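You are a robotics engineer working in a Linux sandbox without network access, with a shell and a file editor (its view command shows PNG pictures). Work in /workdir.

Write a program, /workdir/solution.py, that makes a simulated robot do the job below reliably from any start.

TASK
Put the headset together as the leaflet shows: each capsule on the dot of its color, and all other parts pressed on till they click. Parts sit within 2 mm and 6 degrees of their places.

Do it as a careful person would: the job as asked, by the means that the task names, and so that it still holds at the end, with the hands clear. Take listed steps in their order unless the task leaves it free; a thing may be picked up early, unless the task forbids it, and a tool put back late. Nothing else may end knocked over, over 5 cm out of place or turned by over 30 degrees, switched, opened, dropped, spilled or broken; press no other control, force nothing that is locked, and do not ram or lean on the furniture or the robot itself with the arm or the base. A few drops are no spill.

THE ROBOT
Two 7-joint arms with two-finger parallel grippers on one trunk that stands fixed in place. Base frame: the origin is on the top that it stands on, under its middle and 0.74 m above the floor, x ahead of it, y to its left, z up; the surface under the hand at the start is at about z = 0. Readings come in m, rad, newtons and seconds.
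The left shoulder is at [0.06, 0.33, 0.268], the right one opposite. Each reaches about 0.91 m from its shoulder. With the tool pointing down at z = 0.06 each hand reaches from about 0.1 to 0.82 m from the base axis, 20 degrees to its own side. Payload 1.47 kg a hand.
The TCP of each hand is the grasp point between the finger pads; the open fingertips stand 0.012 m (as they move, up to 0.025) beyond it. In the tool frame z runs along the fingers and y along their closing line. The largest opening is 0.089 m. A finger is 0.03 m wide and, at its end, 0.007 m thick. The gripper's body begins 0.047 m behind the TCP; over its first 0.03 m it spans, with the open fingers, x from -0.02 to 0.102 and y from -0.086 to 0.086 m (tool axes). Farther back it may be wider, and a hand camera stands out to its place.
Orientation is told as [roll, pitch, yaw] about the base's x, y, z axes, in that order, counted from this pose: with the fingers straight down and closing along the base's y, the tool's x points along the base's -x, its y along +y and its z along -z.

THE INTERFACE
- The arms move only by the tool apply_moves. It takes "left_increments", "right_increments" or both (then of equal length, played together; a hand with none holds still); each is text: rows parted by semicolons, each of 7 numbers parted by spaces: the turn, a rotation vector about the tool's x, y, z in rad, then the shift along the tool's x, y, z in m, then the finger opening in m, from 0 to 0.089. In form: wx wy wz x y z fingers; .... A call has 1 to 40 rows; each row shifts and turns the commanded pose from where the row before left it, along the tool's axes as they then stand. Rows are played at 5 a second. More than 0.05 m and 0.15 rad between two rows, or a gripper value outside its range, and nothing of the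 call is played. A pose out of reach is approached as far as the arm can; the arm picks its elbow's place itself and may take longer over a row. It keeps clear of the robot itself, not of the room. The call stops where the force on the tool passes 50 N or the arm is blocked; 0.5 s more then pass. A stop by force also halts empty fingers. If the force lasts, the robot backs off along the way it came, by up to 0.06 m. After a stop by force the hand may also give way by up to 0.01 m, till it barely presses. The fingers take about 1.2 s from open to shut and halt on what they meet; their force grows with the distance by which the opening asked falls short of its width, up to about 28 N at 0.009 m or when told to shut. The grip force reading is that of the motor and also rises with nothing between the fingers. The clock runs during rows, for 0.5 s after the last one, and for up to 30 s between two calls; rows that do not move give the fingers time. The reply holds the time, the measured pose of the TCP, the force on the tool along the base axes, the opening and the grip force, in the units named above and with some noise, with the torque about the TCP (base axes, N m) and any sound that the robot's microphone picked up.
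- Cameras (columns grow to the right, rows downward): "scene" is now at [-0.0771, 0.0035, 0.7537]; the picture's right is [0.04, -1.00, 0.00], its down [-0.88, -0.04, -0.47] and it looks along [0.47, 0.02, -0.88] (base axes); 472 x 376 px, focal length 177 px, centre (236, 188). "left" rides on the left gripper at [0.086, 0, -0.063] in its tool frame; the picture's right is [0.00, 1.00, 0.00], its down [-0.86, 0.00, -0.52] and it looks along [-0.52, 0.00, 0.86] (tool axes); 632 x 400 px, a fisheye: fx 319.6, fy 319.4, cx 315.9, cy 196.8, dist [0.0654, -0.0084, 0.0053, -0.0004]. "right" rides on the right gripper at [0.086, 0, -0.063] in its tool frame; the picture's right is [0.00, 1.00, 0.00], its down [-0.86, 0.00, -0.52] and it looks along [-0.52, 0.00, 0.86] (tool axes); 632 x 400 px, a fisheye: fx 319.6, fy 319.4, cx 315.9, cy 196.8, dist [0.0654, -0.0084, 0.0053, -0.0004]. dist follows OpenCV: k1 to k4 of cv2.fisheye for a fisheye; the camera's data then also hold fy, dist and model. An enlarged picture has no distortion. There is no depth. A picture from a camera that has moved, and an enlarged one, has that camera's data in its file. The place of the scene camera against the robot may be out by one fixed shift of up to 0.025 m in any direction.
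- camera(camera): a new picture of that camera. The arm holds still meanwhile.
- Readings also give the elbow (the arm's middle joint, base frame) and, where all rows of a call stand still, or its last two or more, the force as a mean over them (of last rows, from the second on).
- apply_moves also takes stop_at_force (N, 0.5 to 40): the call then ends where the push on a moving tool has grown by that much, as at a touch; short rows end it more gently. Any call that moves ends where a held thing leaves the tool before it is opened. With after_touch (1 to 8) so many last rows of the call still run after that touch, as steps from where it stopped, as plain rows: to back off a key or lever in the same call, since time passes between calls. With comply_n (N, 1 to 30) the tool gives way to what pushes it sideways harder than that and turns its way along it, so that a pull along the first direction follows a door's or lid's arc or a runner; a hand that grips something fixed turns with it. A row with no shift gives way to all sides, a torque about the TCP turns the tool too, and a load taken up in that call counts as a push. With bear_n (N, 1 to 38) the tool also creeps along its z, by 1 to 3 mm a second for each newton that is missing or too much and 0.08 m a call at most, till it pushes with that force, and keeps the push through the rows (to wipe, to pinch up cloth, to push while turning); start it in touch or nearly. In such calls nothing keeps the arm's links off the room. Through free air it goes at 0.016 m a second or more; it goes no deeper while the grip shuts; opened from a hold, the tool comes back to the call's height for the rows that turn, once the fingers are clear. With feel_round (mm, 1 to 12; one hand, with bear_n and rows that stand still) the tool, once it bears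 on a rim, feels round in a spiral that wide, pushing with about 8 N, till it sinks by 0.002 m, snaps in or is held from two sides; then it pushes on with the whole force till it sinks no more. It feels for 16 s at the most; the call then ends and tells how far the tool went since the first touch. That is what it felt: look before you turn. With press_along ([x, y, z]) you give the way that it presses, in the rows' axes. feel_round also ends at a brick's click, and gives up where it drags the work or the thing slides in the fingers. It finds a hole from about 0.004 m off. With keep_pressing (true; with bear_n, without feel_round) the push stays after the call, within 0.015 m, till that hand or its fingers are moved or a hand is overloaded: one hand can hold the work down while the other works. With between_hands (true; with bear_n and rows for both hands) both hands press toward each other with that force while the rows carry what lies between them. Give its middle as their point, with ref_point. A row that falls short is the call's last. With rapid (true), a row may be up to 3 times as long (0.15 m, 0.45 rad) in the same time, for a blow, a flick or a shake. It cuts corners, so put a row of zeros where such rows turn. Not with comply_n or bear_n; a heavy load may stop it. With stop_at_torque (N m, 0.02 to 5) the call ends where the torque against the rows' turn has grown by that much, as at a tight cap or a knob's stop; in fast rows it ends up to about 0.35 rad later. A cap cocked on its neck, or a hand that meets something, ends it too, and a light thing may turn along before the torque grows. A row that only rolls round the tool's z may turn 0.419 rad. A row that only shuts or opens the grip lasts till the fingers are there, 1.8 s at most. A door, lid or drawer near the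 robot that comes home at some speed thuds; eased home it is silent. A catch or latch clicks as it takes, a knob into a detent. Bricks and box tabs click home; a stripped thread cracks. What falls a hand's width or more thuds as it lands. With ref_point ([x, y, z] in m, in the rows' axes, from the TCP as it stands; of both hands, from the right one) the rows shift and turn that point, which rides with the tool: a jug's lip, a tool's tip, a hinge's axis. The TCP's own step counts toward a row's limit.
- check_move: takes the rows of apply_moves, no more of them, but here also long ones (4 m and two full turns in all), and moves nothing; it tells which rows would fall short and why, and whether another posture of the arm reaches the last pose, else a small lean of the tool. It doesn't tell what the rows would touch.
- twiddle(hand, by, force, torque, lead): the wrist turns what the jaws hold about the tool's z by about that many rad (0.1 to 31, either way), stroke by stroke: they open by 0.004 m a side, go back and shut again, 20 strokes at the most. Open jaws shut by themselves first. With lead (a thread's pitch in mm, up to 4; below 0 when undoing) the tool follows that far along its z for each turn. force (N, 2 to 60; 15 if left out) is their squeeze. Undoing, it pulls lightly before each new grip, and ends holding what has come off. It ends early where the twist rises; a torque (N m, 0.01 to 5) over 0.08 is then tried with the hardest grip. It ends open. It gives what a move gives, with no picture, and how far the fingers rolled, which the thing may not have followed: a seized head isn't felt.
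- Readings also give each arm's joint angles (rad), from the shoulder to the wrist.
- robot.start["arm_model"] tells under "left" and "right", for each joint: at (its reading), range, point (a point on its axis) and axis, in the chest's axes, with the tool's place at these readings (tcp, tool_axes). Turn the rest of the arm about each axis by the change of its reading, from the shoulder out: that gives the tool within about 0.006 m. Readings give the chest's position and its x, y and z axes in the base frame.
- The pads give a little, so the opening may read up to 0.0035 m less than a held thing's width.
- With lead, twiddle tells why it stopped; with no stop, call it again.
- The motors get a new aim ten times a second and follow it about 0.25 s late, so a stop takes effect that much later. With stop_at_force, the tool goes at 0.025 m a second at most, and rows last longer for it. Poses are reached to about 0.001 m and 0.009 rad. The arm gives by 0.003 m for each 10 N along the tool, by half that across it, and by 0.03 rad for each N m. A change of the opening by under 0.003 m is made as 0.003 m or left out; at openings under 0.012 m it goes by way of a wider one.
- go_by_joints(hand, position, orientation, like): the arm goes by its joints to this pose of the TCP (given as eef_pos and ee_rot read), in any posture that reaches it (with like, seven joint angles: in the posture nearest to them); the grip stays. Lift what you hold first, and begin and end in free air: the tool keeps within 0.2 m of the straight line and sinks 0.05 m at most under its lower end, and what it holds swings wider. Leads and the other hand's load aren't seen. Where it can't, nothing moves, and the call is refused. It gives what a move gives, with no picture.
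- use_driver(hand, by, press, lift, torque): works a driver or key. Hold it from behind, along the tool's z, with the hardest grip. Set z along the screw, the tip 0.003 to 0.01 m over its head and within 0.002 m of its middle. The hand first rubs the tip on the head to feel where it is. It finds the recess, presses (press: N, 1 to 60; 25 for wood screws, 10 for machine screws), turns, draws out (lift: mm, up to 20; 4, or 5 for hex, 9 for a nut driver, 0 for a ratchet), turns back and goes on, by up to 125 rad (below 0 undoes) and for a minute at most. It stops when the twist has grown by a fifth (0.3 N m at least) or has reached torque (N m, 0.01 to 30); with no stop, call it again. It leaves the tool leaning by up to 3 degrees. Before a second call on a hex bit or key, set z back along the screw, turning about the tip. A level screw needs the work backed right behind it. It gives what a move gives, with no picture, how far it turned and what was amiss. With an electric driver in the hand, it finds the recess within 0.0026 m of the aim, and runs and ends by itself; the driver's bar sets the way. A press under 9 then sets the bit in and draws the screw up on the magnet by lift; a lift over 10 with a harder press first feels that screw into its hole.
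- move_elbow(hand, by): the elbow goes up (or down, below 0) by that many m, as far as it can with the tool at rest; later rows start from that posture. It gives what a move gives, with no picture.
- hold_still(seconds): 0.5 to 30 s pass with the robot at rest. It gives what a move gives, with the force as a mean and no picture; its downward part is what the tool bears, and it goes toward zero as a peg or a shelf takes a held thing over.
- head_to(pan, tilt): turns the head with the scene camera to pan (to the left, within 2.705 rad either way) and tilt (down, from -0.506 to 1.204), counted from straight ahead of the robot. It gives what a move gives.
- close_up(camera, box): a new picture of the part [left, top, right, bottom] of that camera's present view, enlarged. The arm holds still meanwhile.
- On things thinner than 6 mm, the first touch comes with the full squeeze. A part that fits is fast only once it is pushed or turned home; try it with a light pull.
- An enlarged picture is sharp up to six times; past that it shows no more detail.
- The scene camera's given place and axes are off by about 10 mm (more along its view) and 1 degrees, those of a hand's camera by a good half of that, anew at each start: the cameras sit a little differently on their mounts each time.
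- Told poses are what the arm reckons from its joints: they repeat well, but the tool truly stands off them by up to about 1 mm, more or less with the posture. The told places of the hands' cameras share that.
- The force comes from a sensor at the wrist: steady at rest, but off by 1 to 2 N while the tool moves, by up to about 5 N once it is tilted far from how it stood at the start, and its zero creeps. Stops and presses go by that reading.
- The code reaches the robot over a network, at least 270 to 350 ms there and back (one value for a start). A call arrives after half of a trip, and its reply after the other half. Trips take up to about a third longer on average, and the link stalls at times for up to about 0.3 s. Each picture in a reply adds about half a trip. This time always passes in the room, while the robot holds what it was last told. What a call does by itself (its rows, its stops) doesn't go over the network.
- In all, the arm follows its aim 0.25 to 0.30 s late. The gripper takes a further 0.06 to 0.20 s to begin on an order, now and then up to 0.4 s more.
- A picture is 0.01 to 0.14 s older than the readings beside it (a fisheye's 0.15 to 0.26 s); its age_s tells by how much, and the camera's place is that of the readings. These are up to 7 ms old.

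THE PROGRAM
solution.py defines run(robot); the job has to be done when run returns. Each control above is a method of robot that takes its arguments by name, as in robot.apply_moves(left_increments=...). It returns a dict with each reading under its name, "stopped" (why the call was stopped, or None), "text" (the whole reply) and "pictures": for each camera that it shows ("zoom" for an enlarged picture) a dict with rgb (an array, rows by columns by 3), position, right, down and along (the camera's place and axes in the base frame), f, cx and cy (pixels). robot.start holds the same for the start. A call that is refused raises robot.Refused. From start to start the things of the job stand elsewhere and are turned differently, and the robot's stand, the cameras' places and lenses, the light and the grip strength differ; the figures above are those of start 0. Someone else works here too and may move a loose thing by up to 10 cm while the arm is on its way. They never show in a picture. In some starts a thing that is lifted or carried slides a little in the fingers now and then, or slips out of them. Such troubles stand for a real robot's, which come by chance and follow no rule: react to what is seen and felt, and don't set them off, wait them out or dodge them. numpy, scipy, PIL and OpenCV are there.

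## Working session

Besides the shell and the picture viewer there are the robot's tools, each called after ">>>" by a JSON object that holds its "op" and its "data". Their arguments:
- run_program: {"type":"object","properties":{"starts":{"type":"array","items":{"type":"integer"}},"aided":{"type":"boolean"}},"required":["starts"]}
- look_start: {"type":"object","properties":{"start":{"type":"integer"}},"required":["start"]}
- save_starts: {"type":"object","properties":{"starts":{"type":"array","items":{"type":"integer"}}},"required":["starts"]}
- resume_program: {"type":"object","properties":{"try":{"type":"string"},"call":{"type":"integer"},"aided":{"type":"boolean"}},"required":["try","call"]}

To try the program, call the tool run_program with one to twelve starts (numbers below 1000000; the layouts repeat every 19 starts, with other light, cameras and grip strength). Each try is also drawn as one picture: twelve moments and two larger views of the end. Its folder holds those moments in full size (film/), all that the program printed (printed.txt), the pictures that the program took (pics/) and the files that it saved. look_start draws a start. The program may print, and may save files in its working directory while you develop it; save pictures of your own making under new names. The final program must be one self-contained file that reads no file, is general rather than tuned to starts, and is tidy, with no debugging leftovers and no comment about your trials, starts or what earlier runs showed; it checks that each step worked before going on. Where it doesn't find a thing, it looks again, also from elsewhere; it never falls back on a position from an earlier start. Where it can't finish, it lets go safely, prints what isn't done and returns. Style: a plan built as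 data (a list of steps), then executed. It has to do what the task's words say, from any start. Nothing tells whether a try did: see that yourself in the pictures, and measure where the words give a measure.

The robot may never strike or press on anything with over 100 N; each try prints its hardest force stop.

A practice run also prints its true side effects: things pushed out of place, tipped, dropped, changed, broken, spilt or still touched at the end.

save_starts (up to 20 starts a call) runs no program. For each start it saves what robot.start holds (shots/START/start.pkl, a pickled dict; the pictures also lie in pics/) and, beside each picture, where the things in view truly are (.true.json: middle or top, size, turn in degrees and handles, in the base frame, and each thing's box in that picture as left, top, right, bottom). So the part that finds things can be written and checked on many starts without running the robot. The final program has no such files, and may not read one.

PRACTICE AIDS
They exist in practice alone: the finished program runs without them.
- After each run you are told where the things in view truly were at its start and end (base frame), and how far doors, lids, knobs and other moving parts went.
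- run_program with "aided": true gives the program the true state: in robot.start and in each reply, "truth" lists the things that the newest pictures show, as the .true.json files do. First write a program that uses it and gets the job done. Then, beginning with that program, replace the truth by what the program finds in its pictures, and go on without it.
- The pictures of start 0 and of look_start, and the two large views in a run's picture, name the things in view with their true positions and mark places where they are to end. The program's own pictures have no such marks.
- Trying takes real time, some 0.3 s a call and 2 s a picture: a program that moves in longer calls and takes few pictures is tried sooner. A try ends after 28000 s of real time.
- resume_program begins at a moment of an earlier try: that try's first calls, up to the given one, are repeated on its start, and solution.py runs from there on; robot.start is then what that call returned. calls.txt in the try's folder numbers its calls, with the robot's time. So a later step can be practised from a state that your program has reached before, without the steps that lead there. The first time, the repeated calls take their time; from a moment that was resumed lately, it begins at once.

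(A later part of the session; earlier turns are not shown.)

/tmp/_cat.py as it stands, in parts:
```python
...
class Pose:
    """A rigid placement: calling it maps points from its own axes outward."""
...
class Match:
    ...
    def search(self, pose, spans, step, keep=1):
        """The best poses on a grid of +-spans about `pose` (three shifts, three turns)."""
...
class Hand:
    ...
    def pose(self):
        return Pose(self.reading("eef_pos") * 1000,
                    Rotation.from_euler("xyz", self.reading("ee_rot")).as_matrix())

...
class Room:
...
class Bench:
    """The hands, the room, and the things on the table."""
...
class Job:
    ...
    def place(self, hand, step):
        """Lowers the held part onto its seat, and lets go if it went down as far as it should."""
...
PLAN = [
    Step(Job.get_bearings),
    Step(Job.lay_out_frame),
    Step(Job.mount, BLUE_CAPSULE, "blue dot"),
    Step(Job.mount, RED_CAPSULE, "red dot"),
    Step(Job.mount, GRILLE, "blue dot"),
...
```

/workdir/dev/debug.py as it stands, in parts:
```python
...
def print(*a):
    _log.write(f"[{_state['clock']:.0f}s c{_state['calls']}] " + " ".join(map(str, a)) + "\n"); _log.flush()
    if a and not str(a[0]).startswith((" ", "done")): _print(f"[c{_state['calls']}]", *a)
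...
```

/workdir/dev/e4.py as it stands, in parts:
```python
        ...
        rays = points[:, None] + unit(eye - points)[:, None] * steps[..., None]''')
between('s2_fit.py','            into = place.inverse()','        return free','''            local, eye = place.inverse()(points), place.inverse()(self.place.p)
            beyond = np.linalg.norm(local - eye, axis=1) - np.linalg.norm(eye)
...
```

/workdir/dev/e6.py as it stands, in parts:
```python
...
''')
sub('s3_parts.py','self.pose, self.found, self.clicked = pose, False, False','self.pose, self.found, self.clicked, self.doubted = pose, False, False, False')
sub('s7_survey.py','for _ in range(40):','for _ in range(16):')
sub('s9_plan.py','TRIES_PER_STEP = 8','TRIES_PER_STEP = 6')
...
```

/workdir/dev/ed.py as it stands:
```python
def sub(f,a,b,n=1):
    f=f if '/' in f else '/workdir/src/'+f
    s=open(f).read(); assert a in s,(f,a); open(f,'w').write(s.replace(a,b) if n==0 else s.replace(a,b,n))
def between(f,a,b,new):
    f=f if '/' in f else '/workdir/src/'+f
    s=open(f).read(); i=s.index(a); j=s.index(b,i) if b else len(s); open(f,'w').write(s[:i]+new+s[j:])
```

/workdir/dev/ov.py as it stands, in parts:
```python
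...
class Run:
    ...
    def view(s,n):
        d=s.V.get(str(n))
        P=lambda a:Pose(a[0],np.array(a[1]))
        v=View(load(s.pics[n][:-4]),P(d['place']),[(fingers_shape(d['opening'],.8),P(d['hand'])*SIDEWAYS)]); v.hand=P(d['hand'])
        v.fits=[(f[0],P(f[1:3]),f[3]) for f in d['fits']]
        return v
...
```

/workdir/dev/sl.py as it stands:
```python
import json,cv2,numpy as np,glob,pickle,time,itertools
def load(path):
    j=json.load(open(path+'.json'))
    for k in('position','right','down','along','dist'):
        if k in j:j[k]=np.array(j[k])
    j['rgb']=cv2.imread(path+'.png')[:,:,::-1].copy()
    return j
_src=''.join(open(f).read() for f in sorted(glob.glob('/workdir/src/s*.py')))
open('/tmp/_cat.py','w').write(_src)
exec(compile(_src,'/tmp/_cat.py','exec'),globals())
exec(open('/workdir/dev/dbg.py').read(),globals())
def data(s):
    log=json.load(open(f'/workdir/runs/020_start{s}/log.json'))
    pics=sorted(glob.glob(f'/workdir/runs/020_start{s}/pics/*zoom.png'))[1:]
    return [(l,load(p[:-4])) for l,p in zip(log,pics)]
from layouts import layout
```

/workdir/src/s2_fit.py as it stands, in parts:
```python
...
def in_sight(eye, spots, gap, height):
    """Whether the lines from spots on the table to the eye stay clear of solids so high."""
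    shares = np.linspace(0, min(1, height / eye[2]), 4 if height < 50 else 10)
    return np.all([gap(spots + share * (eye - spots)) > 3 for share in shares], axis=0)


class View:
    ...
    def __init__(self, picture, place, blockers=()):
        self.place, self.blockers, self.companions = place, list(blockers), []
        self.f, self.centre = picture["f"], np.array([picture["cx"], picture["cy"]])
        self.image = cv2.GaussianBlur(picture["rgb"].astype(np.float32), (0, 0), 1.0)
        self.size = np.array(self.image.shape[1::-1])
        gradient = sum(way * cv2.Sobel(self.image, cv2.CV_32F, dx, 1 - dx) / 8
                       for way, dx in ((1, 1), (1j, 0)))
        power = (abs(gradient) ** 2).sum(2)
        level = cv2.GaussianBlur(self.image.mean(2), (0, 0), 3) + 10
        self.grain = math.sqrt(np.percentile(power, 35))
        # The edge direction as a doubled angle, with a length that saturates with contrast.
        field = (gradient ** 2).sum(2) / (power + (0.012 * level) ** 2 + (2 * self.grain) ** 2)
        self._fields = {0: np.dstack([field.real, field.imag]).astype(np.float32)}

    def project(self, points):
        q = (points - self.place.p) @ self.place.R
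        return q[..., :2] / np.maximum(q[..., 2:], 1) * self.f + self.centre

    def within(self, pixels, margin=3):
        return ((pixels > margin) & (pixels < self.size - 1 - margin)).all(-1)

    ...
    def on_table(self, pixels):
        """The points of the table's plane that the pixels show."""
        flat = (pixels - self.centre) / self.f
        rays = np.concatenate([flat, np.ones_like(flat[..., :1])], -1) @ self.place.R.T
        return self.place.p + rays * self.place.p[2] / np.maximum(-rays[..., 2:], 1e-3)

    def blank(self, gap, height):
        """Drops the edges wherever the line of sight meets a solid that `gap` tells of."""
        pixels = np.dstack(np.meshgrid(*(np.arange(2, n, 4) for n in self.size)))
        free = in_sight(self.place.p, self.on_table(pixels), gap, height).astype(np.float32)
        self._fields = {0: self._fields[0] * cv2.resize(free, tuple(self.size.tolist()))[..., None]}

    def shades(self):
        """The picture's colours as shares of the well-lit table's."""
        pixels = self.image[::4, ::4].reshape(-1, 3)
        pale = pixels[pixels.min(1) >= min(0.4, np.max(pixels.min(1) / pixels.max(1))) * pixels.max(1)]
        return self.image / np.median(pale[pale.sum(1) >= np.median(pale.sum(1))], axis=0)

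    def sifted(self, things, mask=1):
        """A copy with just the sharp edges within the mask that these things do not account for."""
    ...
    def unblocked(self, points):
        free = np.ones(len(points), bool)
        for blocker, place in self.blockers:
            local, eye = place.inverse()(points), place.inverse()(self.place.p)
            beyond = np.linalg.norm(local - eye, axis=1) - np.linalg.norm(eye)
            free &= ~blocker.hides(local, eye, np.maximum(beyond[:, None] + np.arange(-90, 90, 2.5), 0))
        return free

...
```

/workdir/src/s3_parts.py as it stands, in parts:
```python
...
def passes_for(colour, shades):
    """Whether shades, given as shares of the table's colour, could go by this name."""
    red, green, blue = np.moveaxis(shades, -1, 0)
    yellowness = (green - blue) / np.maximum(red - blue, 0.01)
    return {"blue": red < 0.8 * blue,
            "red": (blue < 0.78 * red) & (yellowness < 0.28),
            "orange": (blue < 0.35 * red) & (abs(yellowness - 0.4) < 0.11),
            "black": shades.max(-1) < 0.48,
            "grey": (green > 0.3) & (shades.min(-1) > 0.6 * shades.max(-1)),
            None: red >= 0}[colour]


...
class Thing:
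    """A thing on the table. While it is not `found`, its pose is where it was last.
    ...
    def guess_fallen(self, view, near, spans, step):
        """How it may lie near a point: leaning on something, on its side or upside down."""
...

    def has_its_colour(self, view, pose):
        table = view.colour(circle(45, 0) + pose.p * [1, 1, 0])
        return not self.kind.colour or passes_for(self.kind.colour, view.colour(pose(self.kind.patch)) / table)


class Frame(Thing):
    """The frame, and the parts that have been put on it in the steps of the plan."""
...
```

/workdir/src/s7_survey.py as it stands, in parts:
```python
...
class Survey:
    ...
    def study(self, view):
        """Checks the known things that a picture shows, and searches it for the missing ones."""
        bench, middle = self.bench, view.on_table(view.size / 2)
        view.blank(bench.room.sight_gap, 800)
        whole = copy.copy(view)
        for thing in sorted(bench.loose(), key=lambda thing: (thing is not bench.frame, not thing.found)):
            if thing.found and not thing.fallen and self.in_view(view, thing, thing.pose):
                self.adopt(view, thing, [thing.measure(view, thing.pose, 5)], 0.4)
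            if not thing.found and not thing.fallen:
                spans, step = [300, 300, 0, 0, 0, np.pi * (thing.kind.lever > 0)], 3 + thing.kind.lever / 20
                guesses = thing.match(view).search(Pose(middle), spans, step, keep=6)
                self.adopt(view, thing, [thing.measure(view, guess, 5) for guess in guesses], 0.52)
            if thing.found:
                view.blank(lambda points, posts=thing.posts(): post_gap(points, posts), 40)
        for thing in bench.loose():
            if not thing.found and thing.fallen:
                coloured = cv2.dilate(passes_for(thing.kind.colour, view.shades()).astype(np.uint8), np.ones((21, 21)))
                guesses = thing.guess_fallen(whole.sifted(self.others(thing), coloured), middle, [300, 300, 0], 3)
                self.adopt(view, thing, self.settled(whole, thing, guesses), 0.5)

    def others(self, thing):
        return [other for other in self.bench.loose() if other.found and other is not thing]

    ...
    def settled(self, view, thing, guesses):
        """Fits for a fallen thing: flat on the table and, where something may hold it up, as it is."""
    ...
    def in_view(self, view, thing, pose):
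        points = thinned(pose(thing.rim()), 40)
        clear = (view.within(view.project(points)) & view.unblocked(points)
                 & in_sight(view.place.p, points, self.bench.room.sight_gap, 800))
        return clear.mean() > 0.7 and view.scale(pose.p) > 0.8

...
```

```bash
cd /workdir/runs; cat > ../dev/sv.py <<'EOF'
"""sv.py RUN [last picture]: compact survey log"""
import sys,re
out=''
for l in open(f'/workdir/runs/{sys.argv[1]}/log.txt'):
    m=re.search(r'picture (\d+) (\w)\w+ \[ *(\S+) +(\S+)',l)
    if m:
        if len(sys.argv)>2 and int(m[1])>int(sys.argv[2]): break
        out+=f'\n{m[1]}{m[2]} ({float(m[3]):.0f},{float(m[4]):.0f}):'
    m=re.search(r'(found|kept|examined) (.*?) q(\S+)/\d+ \[ *(\S+) +(\S+)',l)
    if m: out+=f' {m[1][0].upper()}:{m[2][:3]} {m[3][1:]}'+(f'({float(m[4]):.0f},{float(m[5]):.0f})' if m[1]!='kept' else '')
    m=re.search(r'lost (.*)',l)
    if m: out+=' LOST '+m[1]
    if 'cannot follow' in l or 'no path' in l: out+=' x'
print(out)
EOF
python3 ../dev/sv.py 039_start60 17; python3 ../dev/sv.py 039_start58 20;  python3 ../dev/sv.py 039_start42 12; python3 ../dev/sv.py 039_start67 13; python3 ../dev/ov.py 039_start58 4 0.6 2 6r 7r 12r 13r 14r 15r 20
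```

```text
0l (385,74):
1r (400,-287):
2l (316,-111): F:fra .60(389,37) F:blu .69(244,-60) F:gri .61(259,-118) F:cus .75(127,-7) F:foa .87(307,-258)
3l (255,-7): K:fra .65 K:blu .75 K:gri .57 K:cus .80 K:foa .81
4r (427,-463): K:foa .89 F:gri .52(384,-418)
5l (267,156): K:blu .78 F:red .73(220,274) F:boo .59(330,300)
6l (149,-172): K:blu .76 K:gri .43 K:cus .79 K:foa .83
7r (570,-331): LOST grille F:cus .72(390,-415)
8r (359,-580):
9r (195,-565): K:cus .79
10r (571,-329): K:foa .70
11r (451,-657): K:cus .48
12r (128,-715):
13r (-147,-504): x x x x
14r (314,-238): K:fra .71 K:blu .84 K:gri .70 LOST cushion K:cus .79 K:foa .66
15l (195,97): K:blu .73 K:red .71 K:gri .64 K:boo .59 F:gri .52(131,-9)
16r (195,-96): K:fra .80 K:blu .80 K:gri .64 K:gri .44 K:foa .89
17r (255,7): K:fra .77 K:blu .76 K:gri .57 K:gri .50 F:cus .79(125,-7)

0l (412,493):
1r (463,4):
2l (330,330): F:fra .64(247,267) F:red .79(543,325) F:gri .73(404,94) F:gri .66(486,371) F:boo .71(588,462) x
3l (268,157): K:gri .69 F:blu .75(143,23) F:cus .72(270,-53) F:foa .81(41,229) x
4l (570,331): K:fra .73 K:red .73 K:gri .58 K:boo .57 F:cus .76(345,621)
5l (341,393):
6l (314,238): K:red .78 K:gri .83 K:gri .69 K:foa .85 x
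7l (267,157): K:blu .81 K:gri .67 K:cus .86 K:foa .85 x
8l (196,564): K:cus .86
9l (570,331): K:red .70 K:gri .64 K:boo .51
10l (-147,504): x x x x
11r (196,-96): K:blu .72 K:gri .69 K:cus .79 K:foa .79 x x x x x
12l (195,96): K:blu .80 K:gri .74 K:cus .88 K:foa .86 x
13l (427,197): K:red .74 K:gri .54 K:gri .60 K:boo .63
14l (358,580): K:cus .87
15l (107,596):
16l (449,658): K:gri .65 K:cus .75 K:boo .62
17r (195,-96): K:blu .80 K:cus .83
18r (149,172): K:blu .80 K:gri .73 K:foa .95
19l (-148,503):
20r (315,112): F:fra .58(184,269) K:blu .80 K:red .76 K:gri .64 K:gri .73 K:cus .86 K:foa .90

0l (422,188):
1r (422,-254):
2r (359,-79): F:fra .78(248,-39) F:blu .77(148,-14) F:red .79(161,99) F:cus .74(280,222) F:foa .94(60,-60)
3r (314,-237): K:fra .72 K:blu .83 K:foa .94 F:gri .68(270,-291) F:gri .54(105,-230)
4l (314,237): K:red .76 K:cus .76 F:boo .69(156,368)
5r (450,-330): K:gri .67
6l (570,330): K:cus .70
7r (196,-96): K:fra .73 K:blu .76 K:red .76 K:gri .62 LOST grille K:foa .94 F:cus .75(109,-230)
8r (195,-96): K:fra .79 K:blu .79 K:red .82 K:gri .71 K:cus .71 K:foa .92
9r (-76,-563):
10r (360,-580):
11l (148,-173): K:blu .79 K:red .77 K:gri .69 K:cus .91 K:foa .92
12l (195,95): K:blu .76 K:red .79 K:cus .89 K:cus .43 K:foa .92 F:gri .61(169,245)

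0l (436,155):
1r (414,-208):
2l (359,80): F:fra .76(212,8) F:red .69(310,123) F:gri .64(211,155) F:cus .78(342,-246)
3l (315,-111): K:fra .75 K:cus .85 F:foa .88(145,-229)
4l (314,237): K:red .72 K:gri .67 F:cus .92(353,285)
5r (426,-463): K:cus .59 F:gri .62(409,-414)
6l (195,97): K:fra .77 K:red .80 K:gri .51 K:foa .87 F:boo .71(-15,179) x x x x
7l (450,329): K:cus .60
8l (149,-172): K:fra .69 K:foa .94
9r (106,-596):
10r (149,172): K:red .81 K:gri .53 K:cus .88 K:boo .55
11l (267,504): K:cus .66
12r (427,-197): K:fra .70 K:gri .59 K:cus .79
13r (196,-96): K:fra .73 K:red .77 K:gri .71 K:foa .89 F:blu .71(-7,-251)
```

View /tmp/a.png

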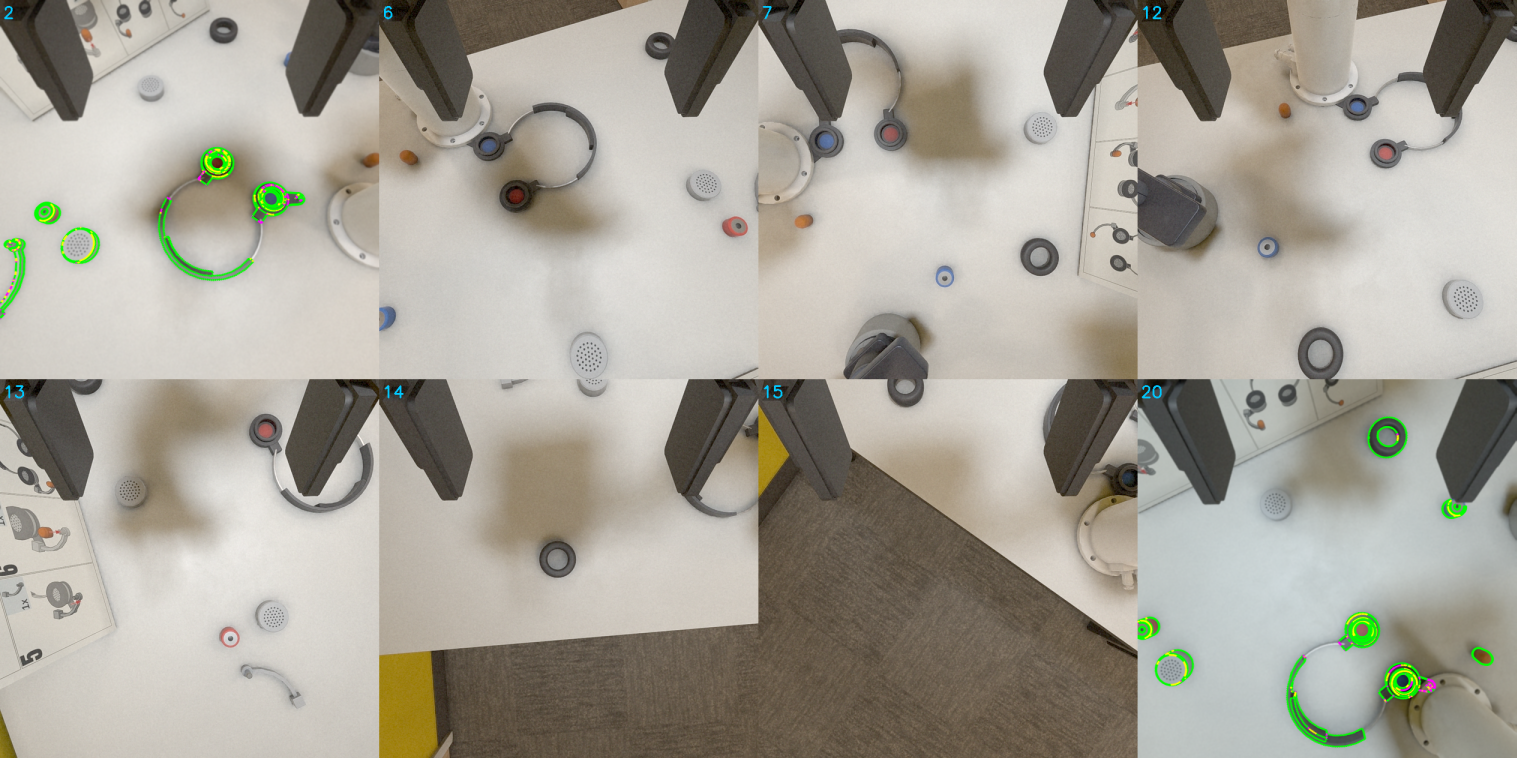

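```bash
cd /workdir/dev; python3 ov.py 039_start60 4 0.55 2 3 5 15; cp /tmp/a.png /tmp/b.png; python3 ov.py 039_start42 4 0.55 2 4 6 12; cp /tmp/a.png /tmp/c.png; python3 ov.py 039_start67 4 0.55 3 8 9r 13; python3 -c "
import cv2,numpy as np
cv2.imwrite('/tmp/a.png',np.vstack([cv2.imread(f'/tmp/{x}.png') for x in 'bca']))"
```

```text
(no output)
```

View /tmp/a.png

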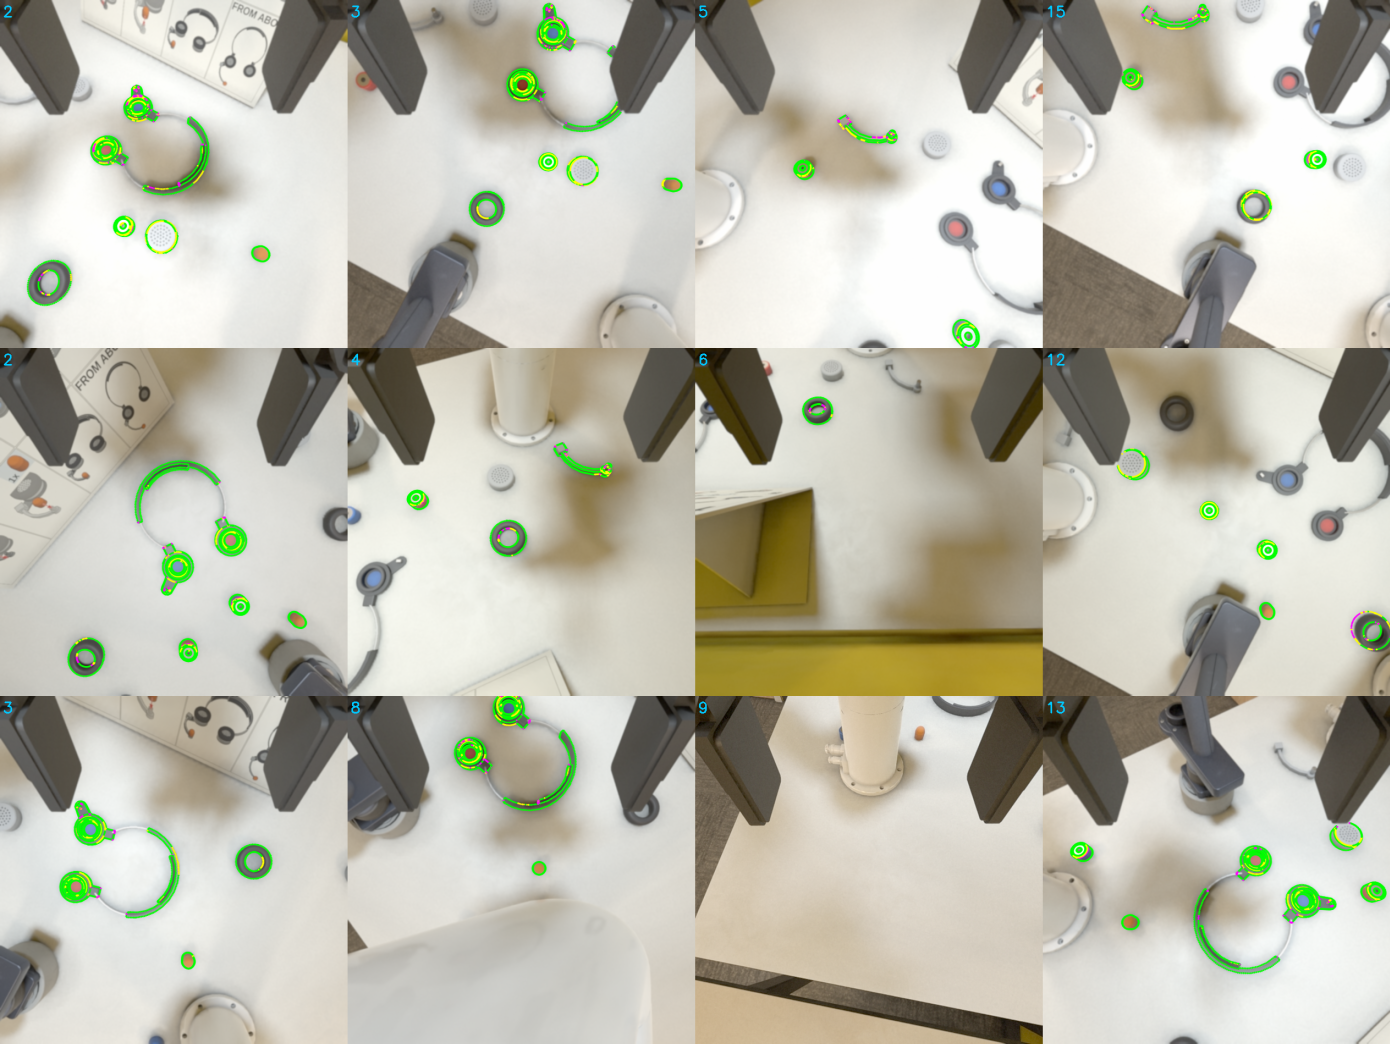

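```bash
cd /workdir/dev; cat > /tmp/e12.py <<'EOF'
from ed import *
sub('s3_parts.py','''            "grey": (green > 0.3) & (shades.min(-1) > 0.6 * shades.max(-1)),
            None: red >= 0}[colour]''','''            "grey": (green > 0.55) & (shades.min(-1) > 0.73 * shades.max(-1))}[colour]''')
sub('s3_parts.py','''    def has_its_colour(self, view, pose):
        table''','''    def colour_mask(self, view):
        """Where in the picture it could be, going by its colour; grey is too like the table."""
        if self.kind.colour in (None, "grey"):
            return 1
        return cv2.dilate(passes_for(self.kind.colour, view.shades()).astype(np.uint8), np.ones((21, 21)))

    def has_its_colour(self, view, pose):
        table''')
between('s7_survey.py','                coloured = cv2.dilate','                self.adopt(view, thing, self.settled(whole','''                sifted = whole.sifted(self.others(thing), thing.colour_mask(view))
                guesses = thing.guess_fallen(sifted, middle, [300, 300, 0], 3)
''')
sub('s2_fit.py','''        self.place, self.blockers, self.companions = place, list(blockers), []
''','''        self.place, self.blockers, self.companions = place, list(blockers), []
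        self.shows_table = np.ones(picture["rgb"].shape[:2], np.float32)
''')
between('s2_fit.py','    def blank(self, gap, height):','    def shades(self','''    def blank(self, gap, height):
        """Drops the edges wherever the line of sight meets a solid that `gap` tells of.

        Returns the mask of what is left.
        """
        pixels = np.dstack(np.meshgrid(*(np.arange(2, n, 4) for n in self.size)))
        free = in_sight(self.place.p, self.on_table(pixels), gap, height).astype(np.float32)
        free = cv2.resize(free, tuple(self.size.tolist()))
        self._fields = {0: self._fields[0] * free[..., None]}
        return free

''')
sub('s2_fit.py','''        free = np.ones(len(points), bool)
        for blocker''','''        x, y = np.clip(self.project(points).round().astype(int), 0, self.size - 1).T
        free = self.shows_table[y, x] > 0.9
        for blocker''')
sub('s7_survey.py','        view.blank(bench.room.sight_gap, 800)\n','        view.shows_table = view.blank(bench.room.sight_gap, 800)\n')
sub('s7_survey.py','''        clear = (view.within(view.project(points)) & view.unblocked(points)
                 & in_sight(view.place.p, points, self.bench.room.sight_gap, 800))
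''','''        clear = view.within(view.project(points)) & view.unblocked(points)
''')
EOF
PYTHONPATH=. python3 /tmp/e12.py; grep -n "def search" -A22 ../src/s2_fit.py | head -5; cat > stu.py <<'EOF'
"""stu.py RUN n n n: a fresh survey of these pictures (everything missing), against the room of the run's start"""
import sys; sys.path.insert(0,'/workdir/dev')
from ov import *
rooms=pickle.load(open('/workdir/dev/rooms.pkl','rb'))
def bench_for(start):
    R=Room.__new__(Room); R.leaflet=Pose(*rooms[start%19][:2]); R.walls=[]
    R.columns=[(0,0,52,800),*((60,y,r,t) for y in (330,-330) for r,t in ((64,12),(48,200),(75,330)))]
    b=Bench.__new__(Bench); b.hands=[]; b.room=R; b.frame=Frame(Pose()); b.things=[b.frame,*(Thing(s.kind,Pose()) for s in PLAN if s.kind)]
    s=Survey.__new__(Survey); s.bench=b; return s
if __name__=='__main__':
  r=Run(sys.argv[1])
  for n in map(int,sys.argv[2:]):
    s=bench_for(int(sys.argv[1].split('start')[1])); out=[]
    d=r.V.get(str(n))
    if not d: print(n,'no record'); continue
    ad=Survey.adopt
    def adopt(view,t,fits,least,*a):
        ad(s,view,t,fits,least,*a); f=max(fits,key=lambda f:f.quality*f.count**.1)
        if t.found: f,=[f for f in fits if f.pose is t.pose]
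        if t.found or f.quality>.47: out.append(f"{'' if t.found else '-'}{t.kind.name[:3]} {f.quality:.2f}({f.pose.p[0]:.0f},{f.pose.p[1]:.0f})")
    s.adopt=adopt; s.study(r.view(n)); print(n,*out,flush=True)
EOF
python3 stu.py 039_start58 6 7 12 13 18 20; python3 stu.py 039_start60 4 5 14 15; python3 stu.py 039_start42 3 4
```

```text
203:    def search(self, pose, spans, step, keep=1):
204-        """The best poses on a grid of +-spans about `pose` (three shifts, three turns)."""
205-        pitches = [step] * 3 + [step / self.lever] * 3
206-        ticks = [np.arange(-round(span / pitch), round(span / pitch) + 1) * pitch
207-                 for span, pitch in zip(spans, pitches)]
6 fra 0.63(186,266) -blu 0.78(542,320) red 0.78(542,320) gri 0.83(405,88) gri 0.69(485,366) foa 0.85(40,225)
7 -fra 0.70(182,268) blu 0.81(137,20) -red 0.51(220,238) gri 0.67(400,89) -gri 0.49(270,-56) cus 0.86(265,-56) cus 0.54(222,239) foa 0.86(35,228)
12 -fra 0.68(185,265) blu 0.80(141,19) -red 0.56(226,230) gri 0.73(404,88) -gri 0.55(224,234) cus 0.89(269,-58) foa 0.86(40,225)
13 -fra 0.70(188,268) -blu 0.75(544,323) red 0.75(544,323) gri 0.60(487,369) gri 0.53(406,90) -foa 0.59(232,239)
18 fra 0.56(184,269) blu 0.80(139,22) gri 0.74(402,90) -gri 0.50(261,-55) -cus 0.82(267,-54) -cus 0.82(267,-54) foa 0.95(38,229)
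20 fra 0.74(184,269) blu 0.80(139,22) red 0.76(541,322) gri 0.73(485,369) gri 0.64(402,90) cus 0.86(267,-54) -cus 0.52(42,-7) foa 0.90(38,229)
4 -gri 0.68(259,-119) -gri 0.68(259,-119) cus 0.80(389,-417) foa 0.89(307,-263)
5 -fra 0.67(388,37) blu 0.78(244,-58) red 0.72(220,274) gri 0.62(419,156) -gri 0.53(338,42) -cus 0.50(338,39) -cus 0.50(338,39) boo 0.59(330,299) -foa 0.75(335,41)
14 fra 0.71(388,36) blu 0.84(243,-61) gri 0.70(258,-117) cus 0.79(389,-416) cus 0.71(127,-8) foa 0.67(307,-260)
15 -fra 0.69(388,36) blu 0.74(244,-60) red 0.71(220,273) -gri 0.56(337,40) -gri 0.56(337,40) cus 0.77(126,-6) boo 0.59(330,299) -foa 0.63(435,40)
3 fra 0.72(249,-38) blu 0.83(149,-13) gri 0.68(270,-291) -gri 0.54(105,-230) cus 0.71(110,-230) foa 0.94(60,-60)
4 -blu 0.77(164,97) red 0.77(164,97) gri 0.66(173,244) -gri 0.51(280,216) cus 0.77(282,221) -cus 0.48(268,5) boo 0.69(155,368) -foa 0.60(151,-12)
```

```bash
cd /workdir; ls; cat build.sh; wc -l src/*
```

```text
build.sh
dev
mont.py
pics
runs
shots
solution.py
src
start0
tab.py
xlib.py
#!/bin/bash
cd /workdir
if [ "$1" = final ]; then cat src/s*.py > solution.py; else cat src/s*.py dev/debug.py $@ > solution.py; fi
python3 -m pyflakes solution.py 2>/dev/null; python3 -c "import ast;ast.parse(open('solution.py').read())"; wc -l solution.py
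  249 src/s1_geom.py
  254 src/s2_fit.py
  250 src/s3_parts.py
  276 src/s4_hand.py
   95 src/s5_room.py
  193 src/s6_bench.py
  143 src/s7_survey.py
  332 src/s8_work.py
   44 src/s9_plan.py
 1836 total
```

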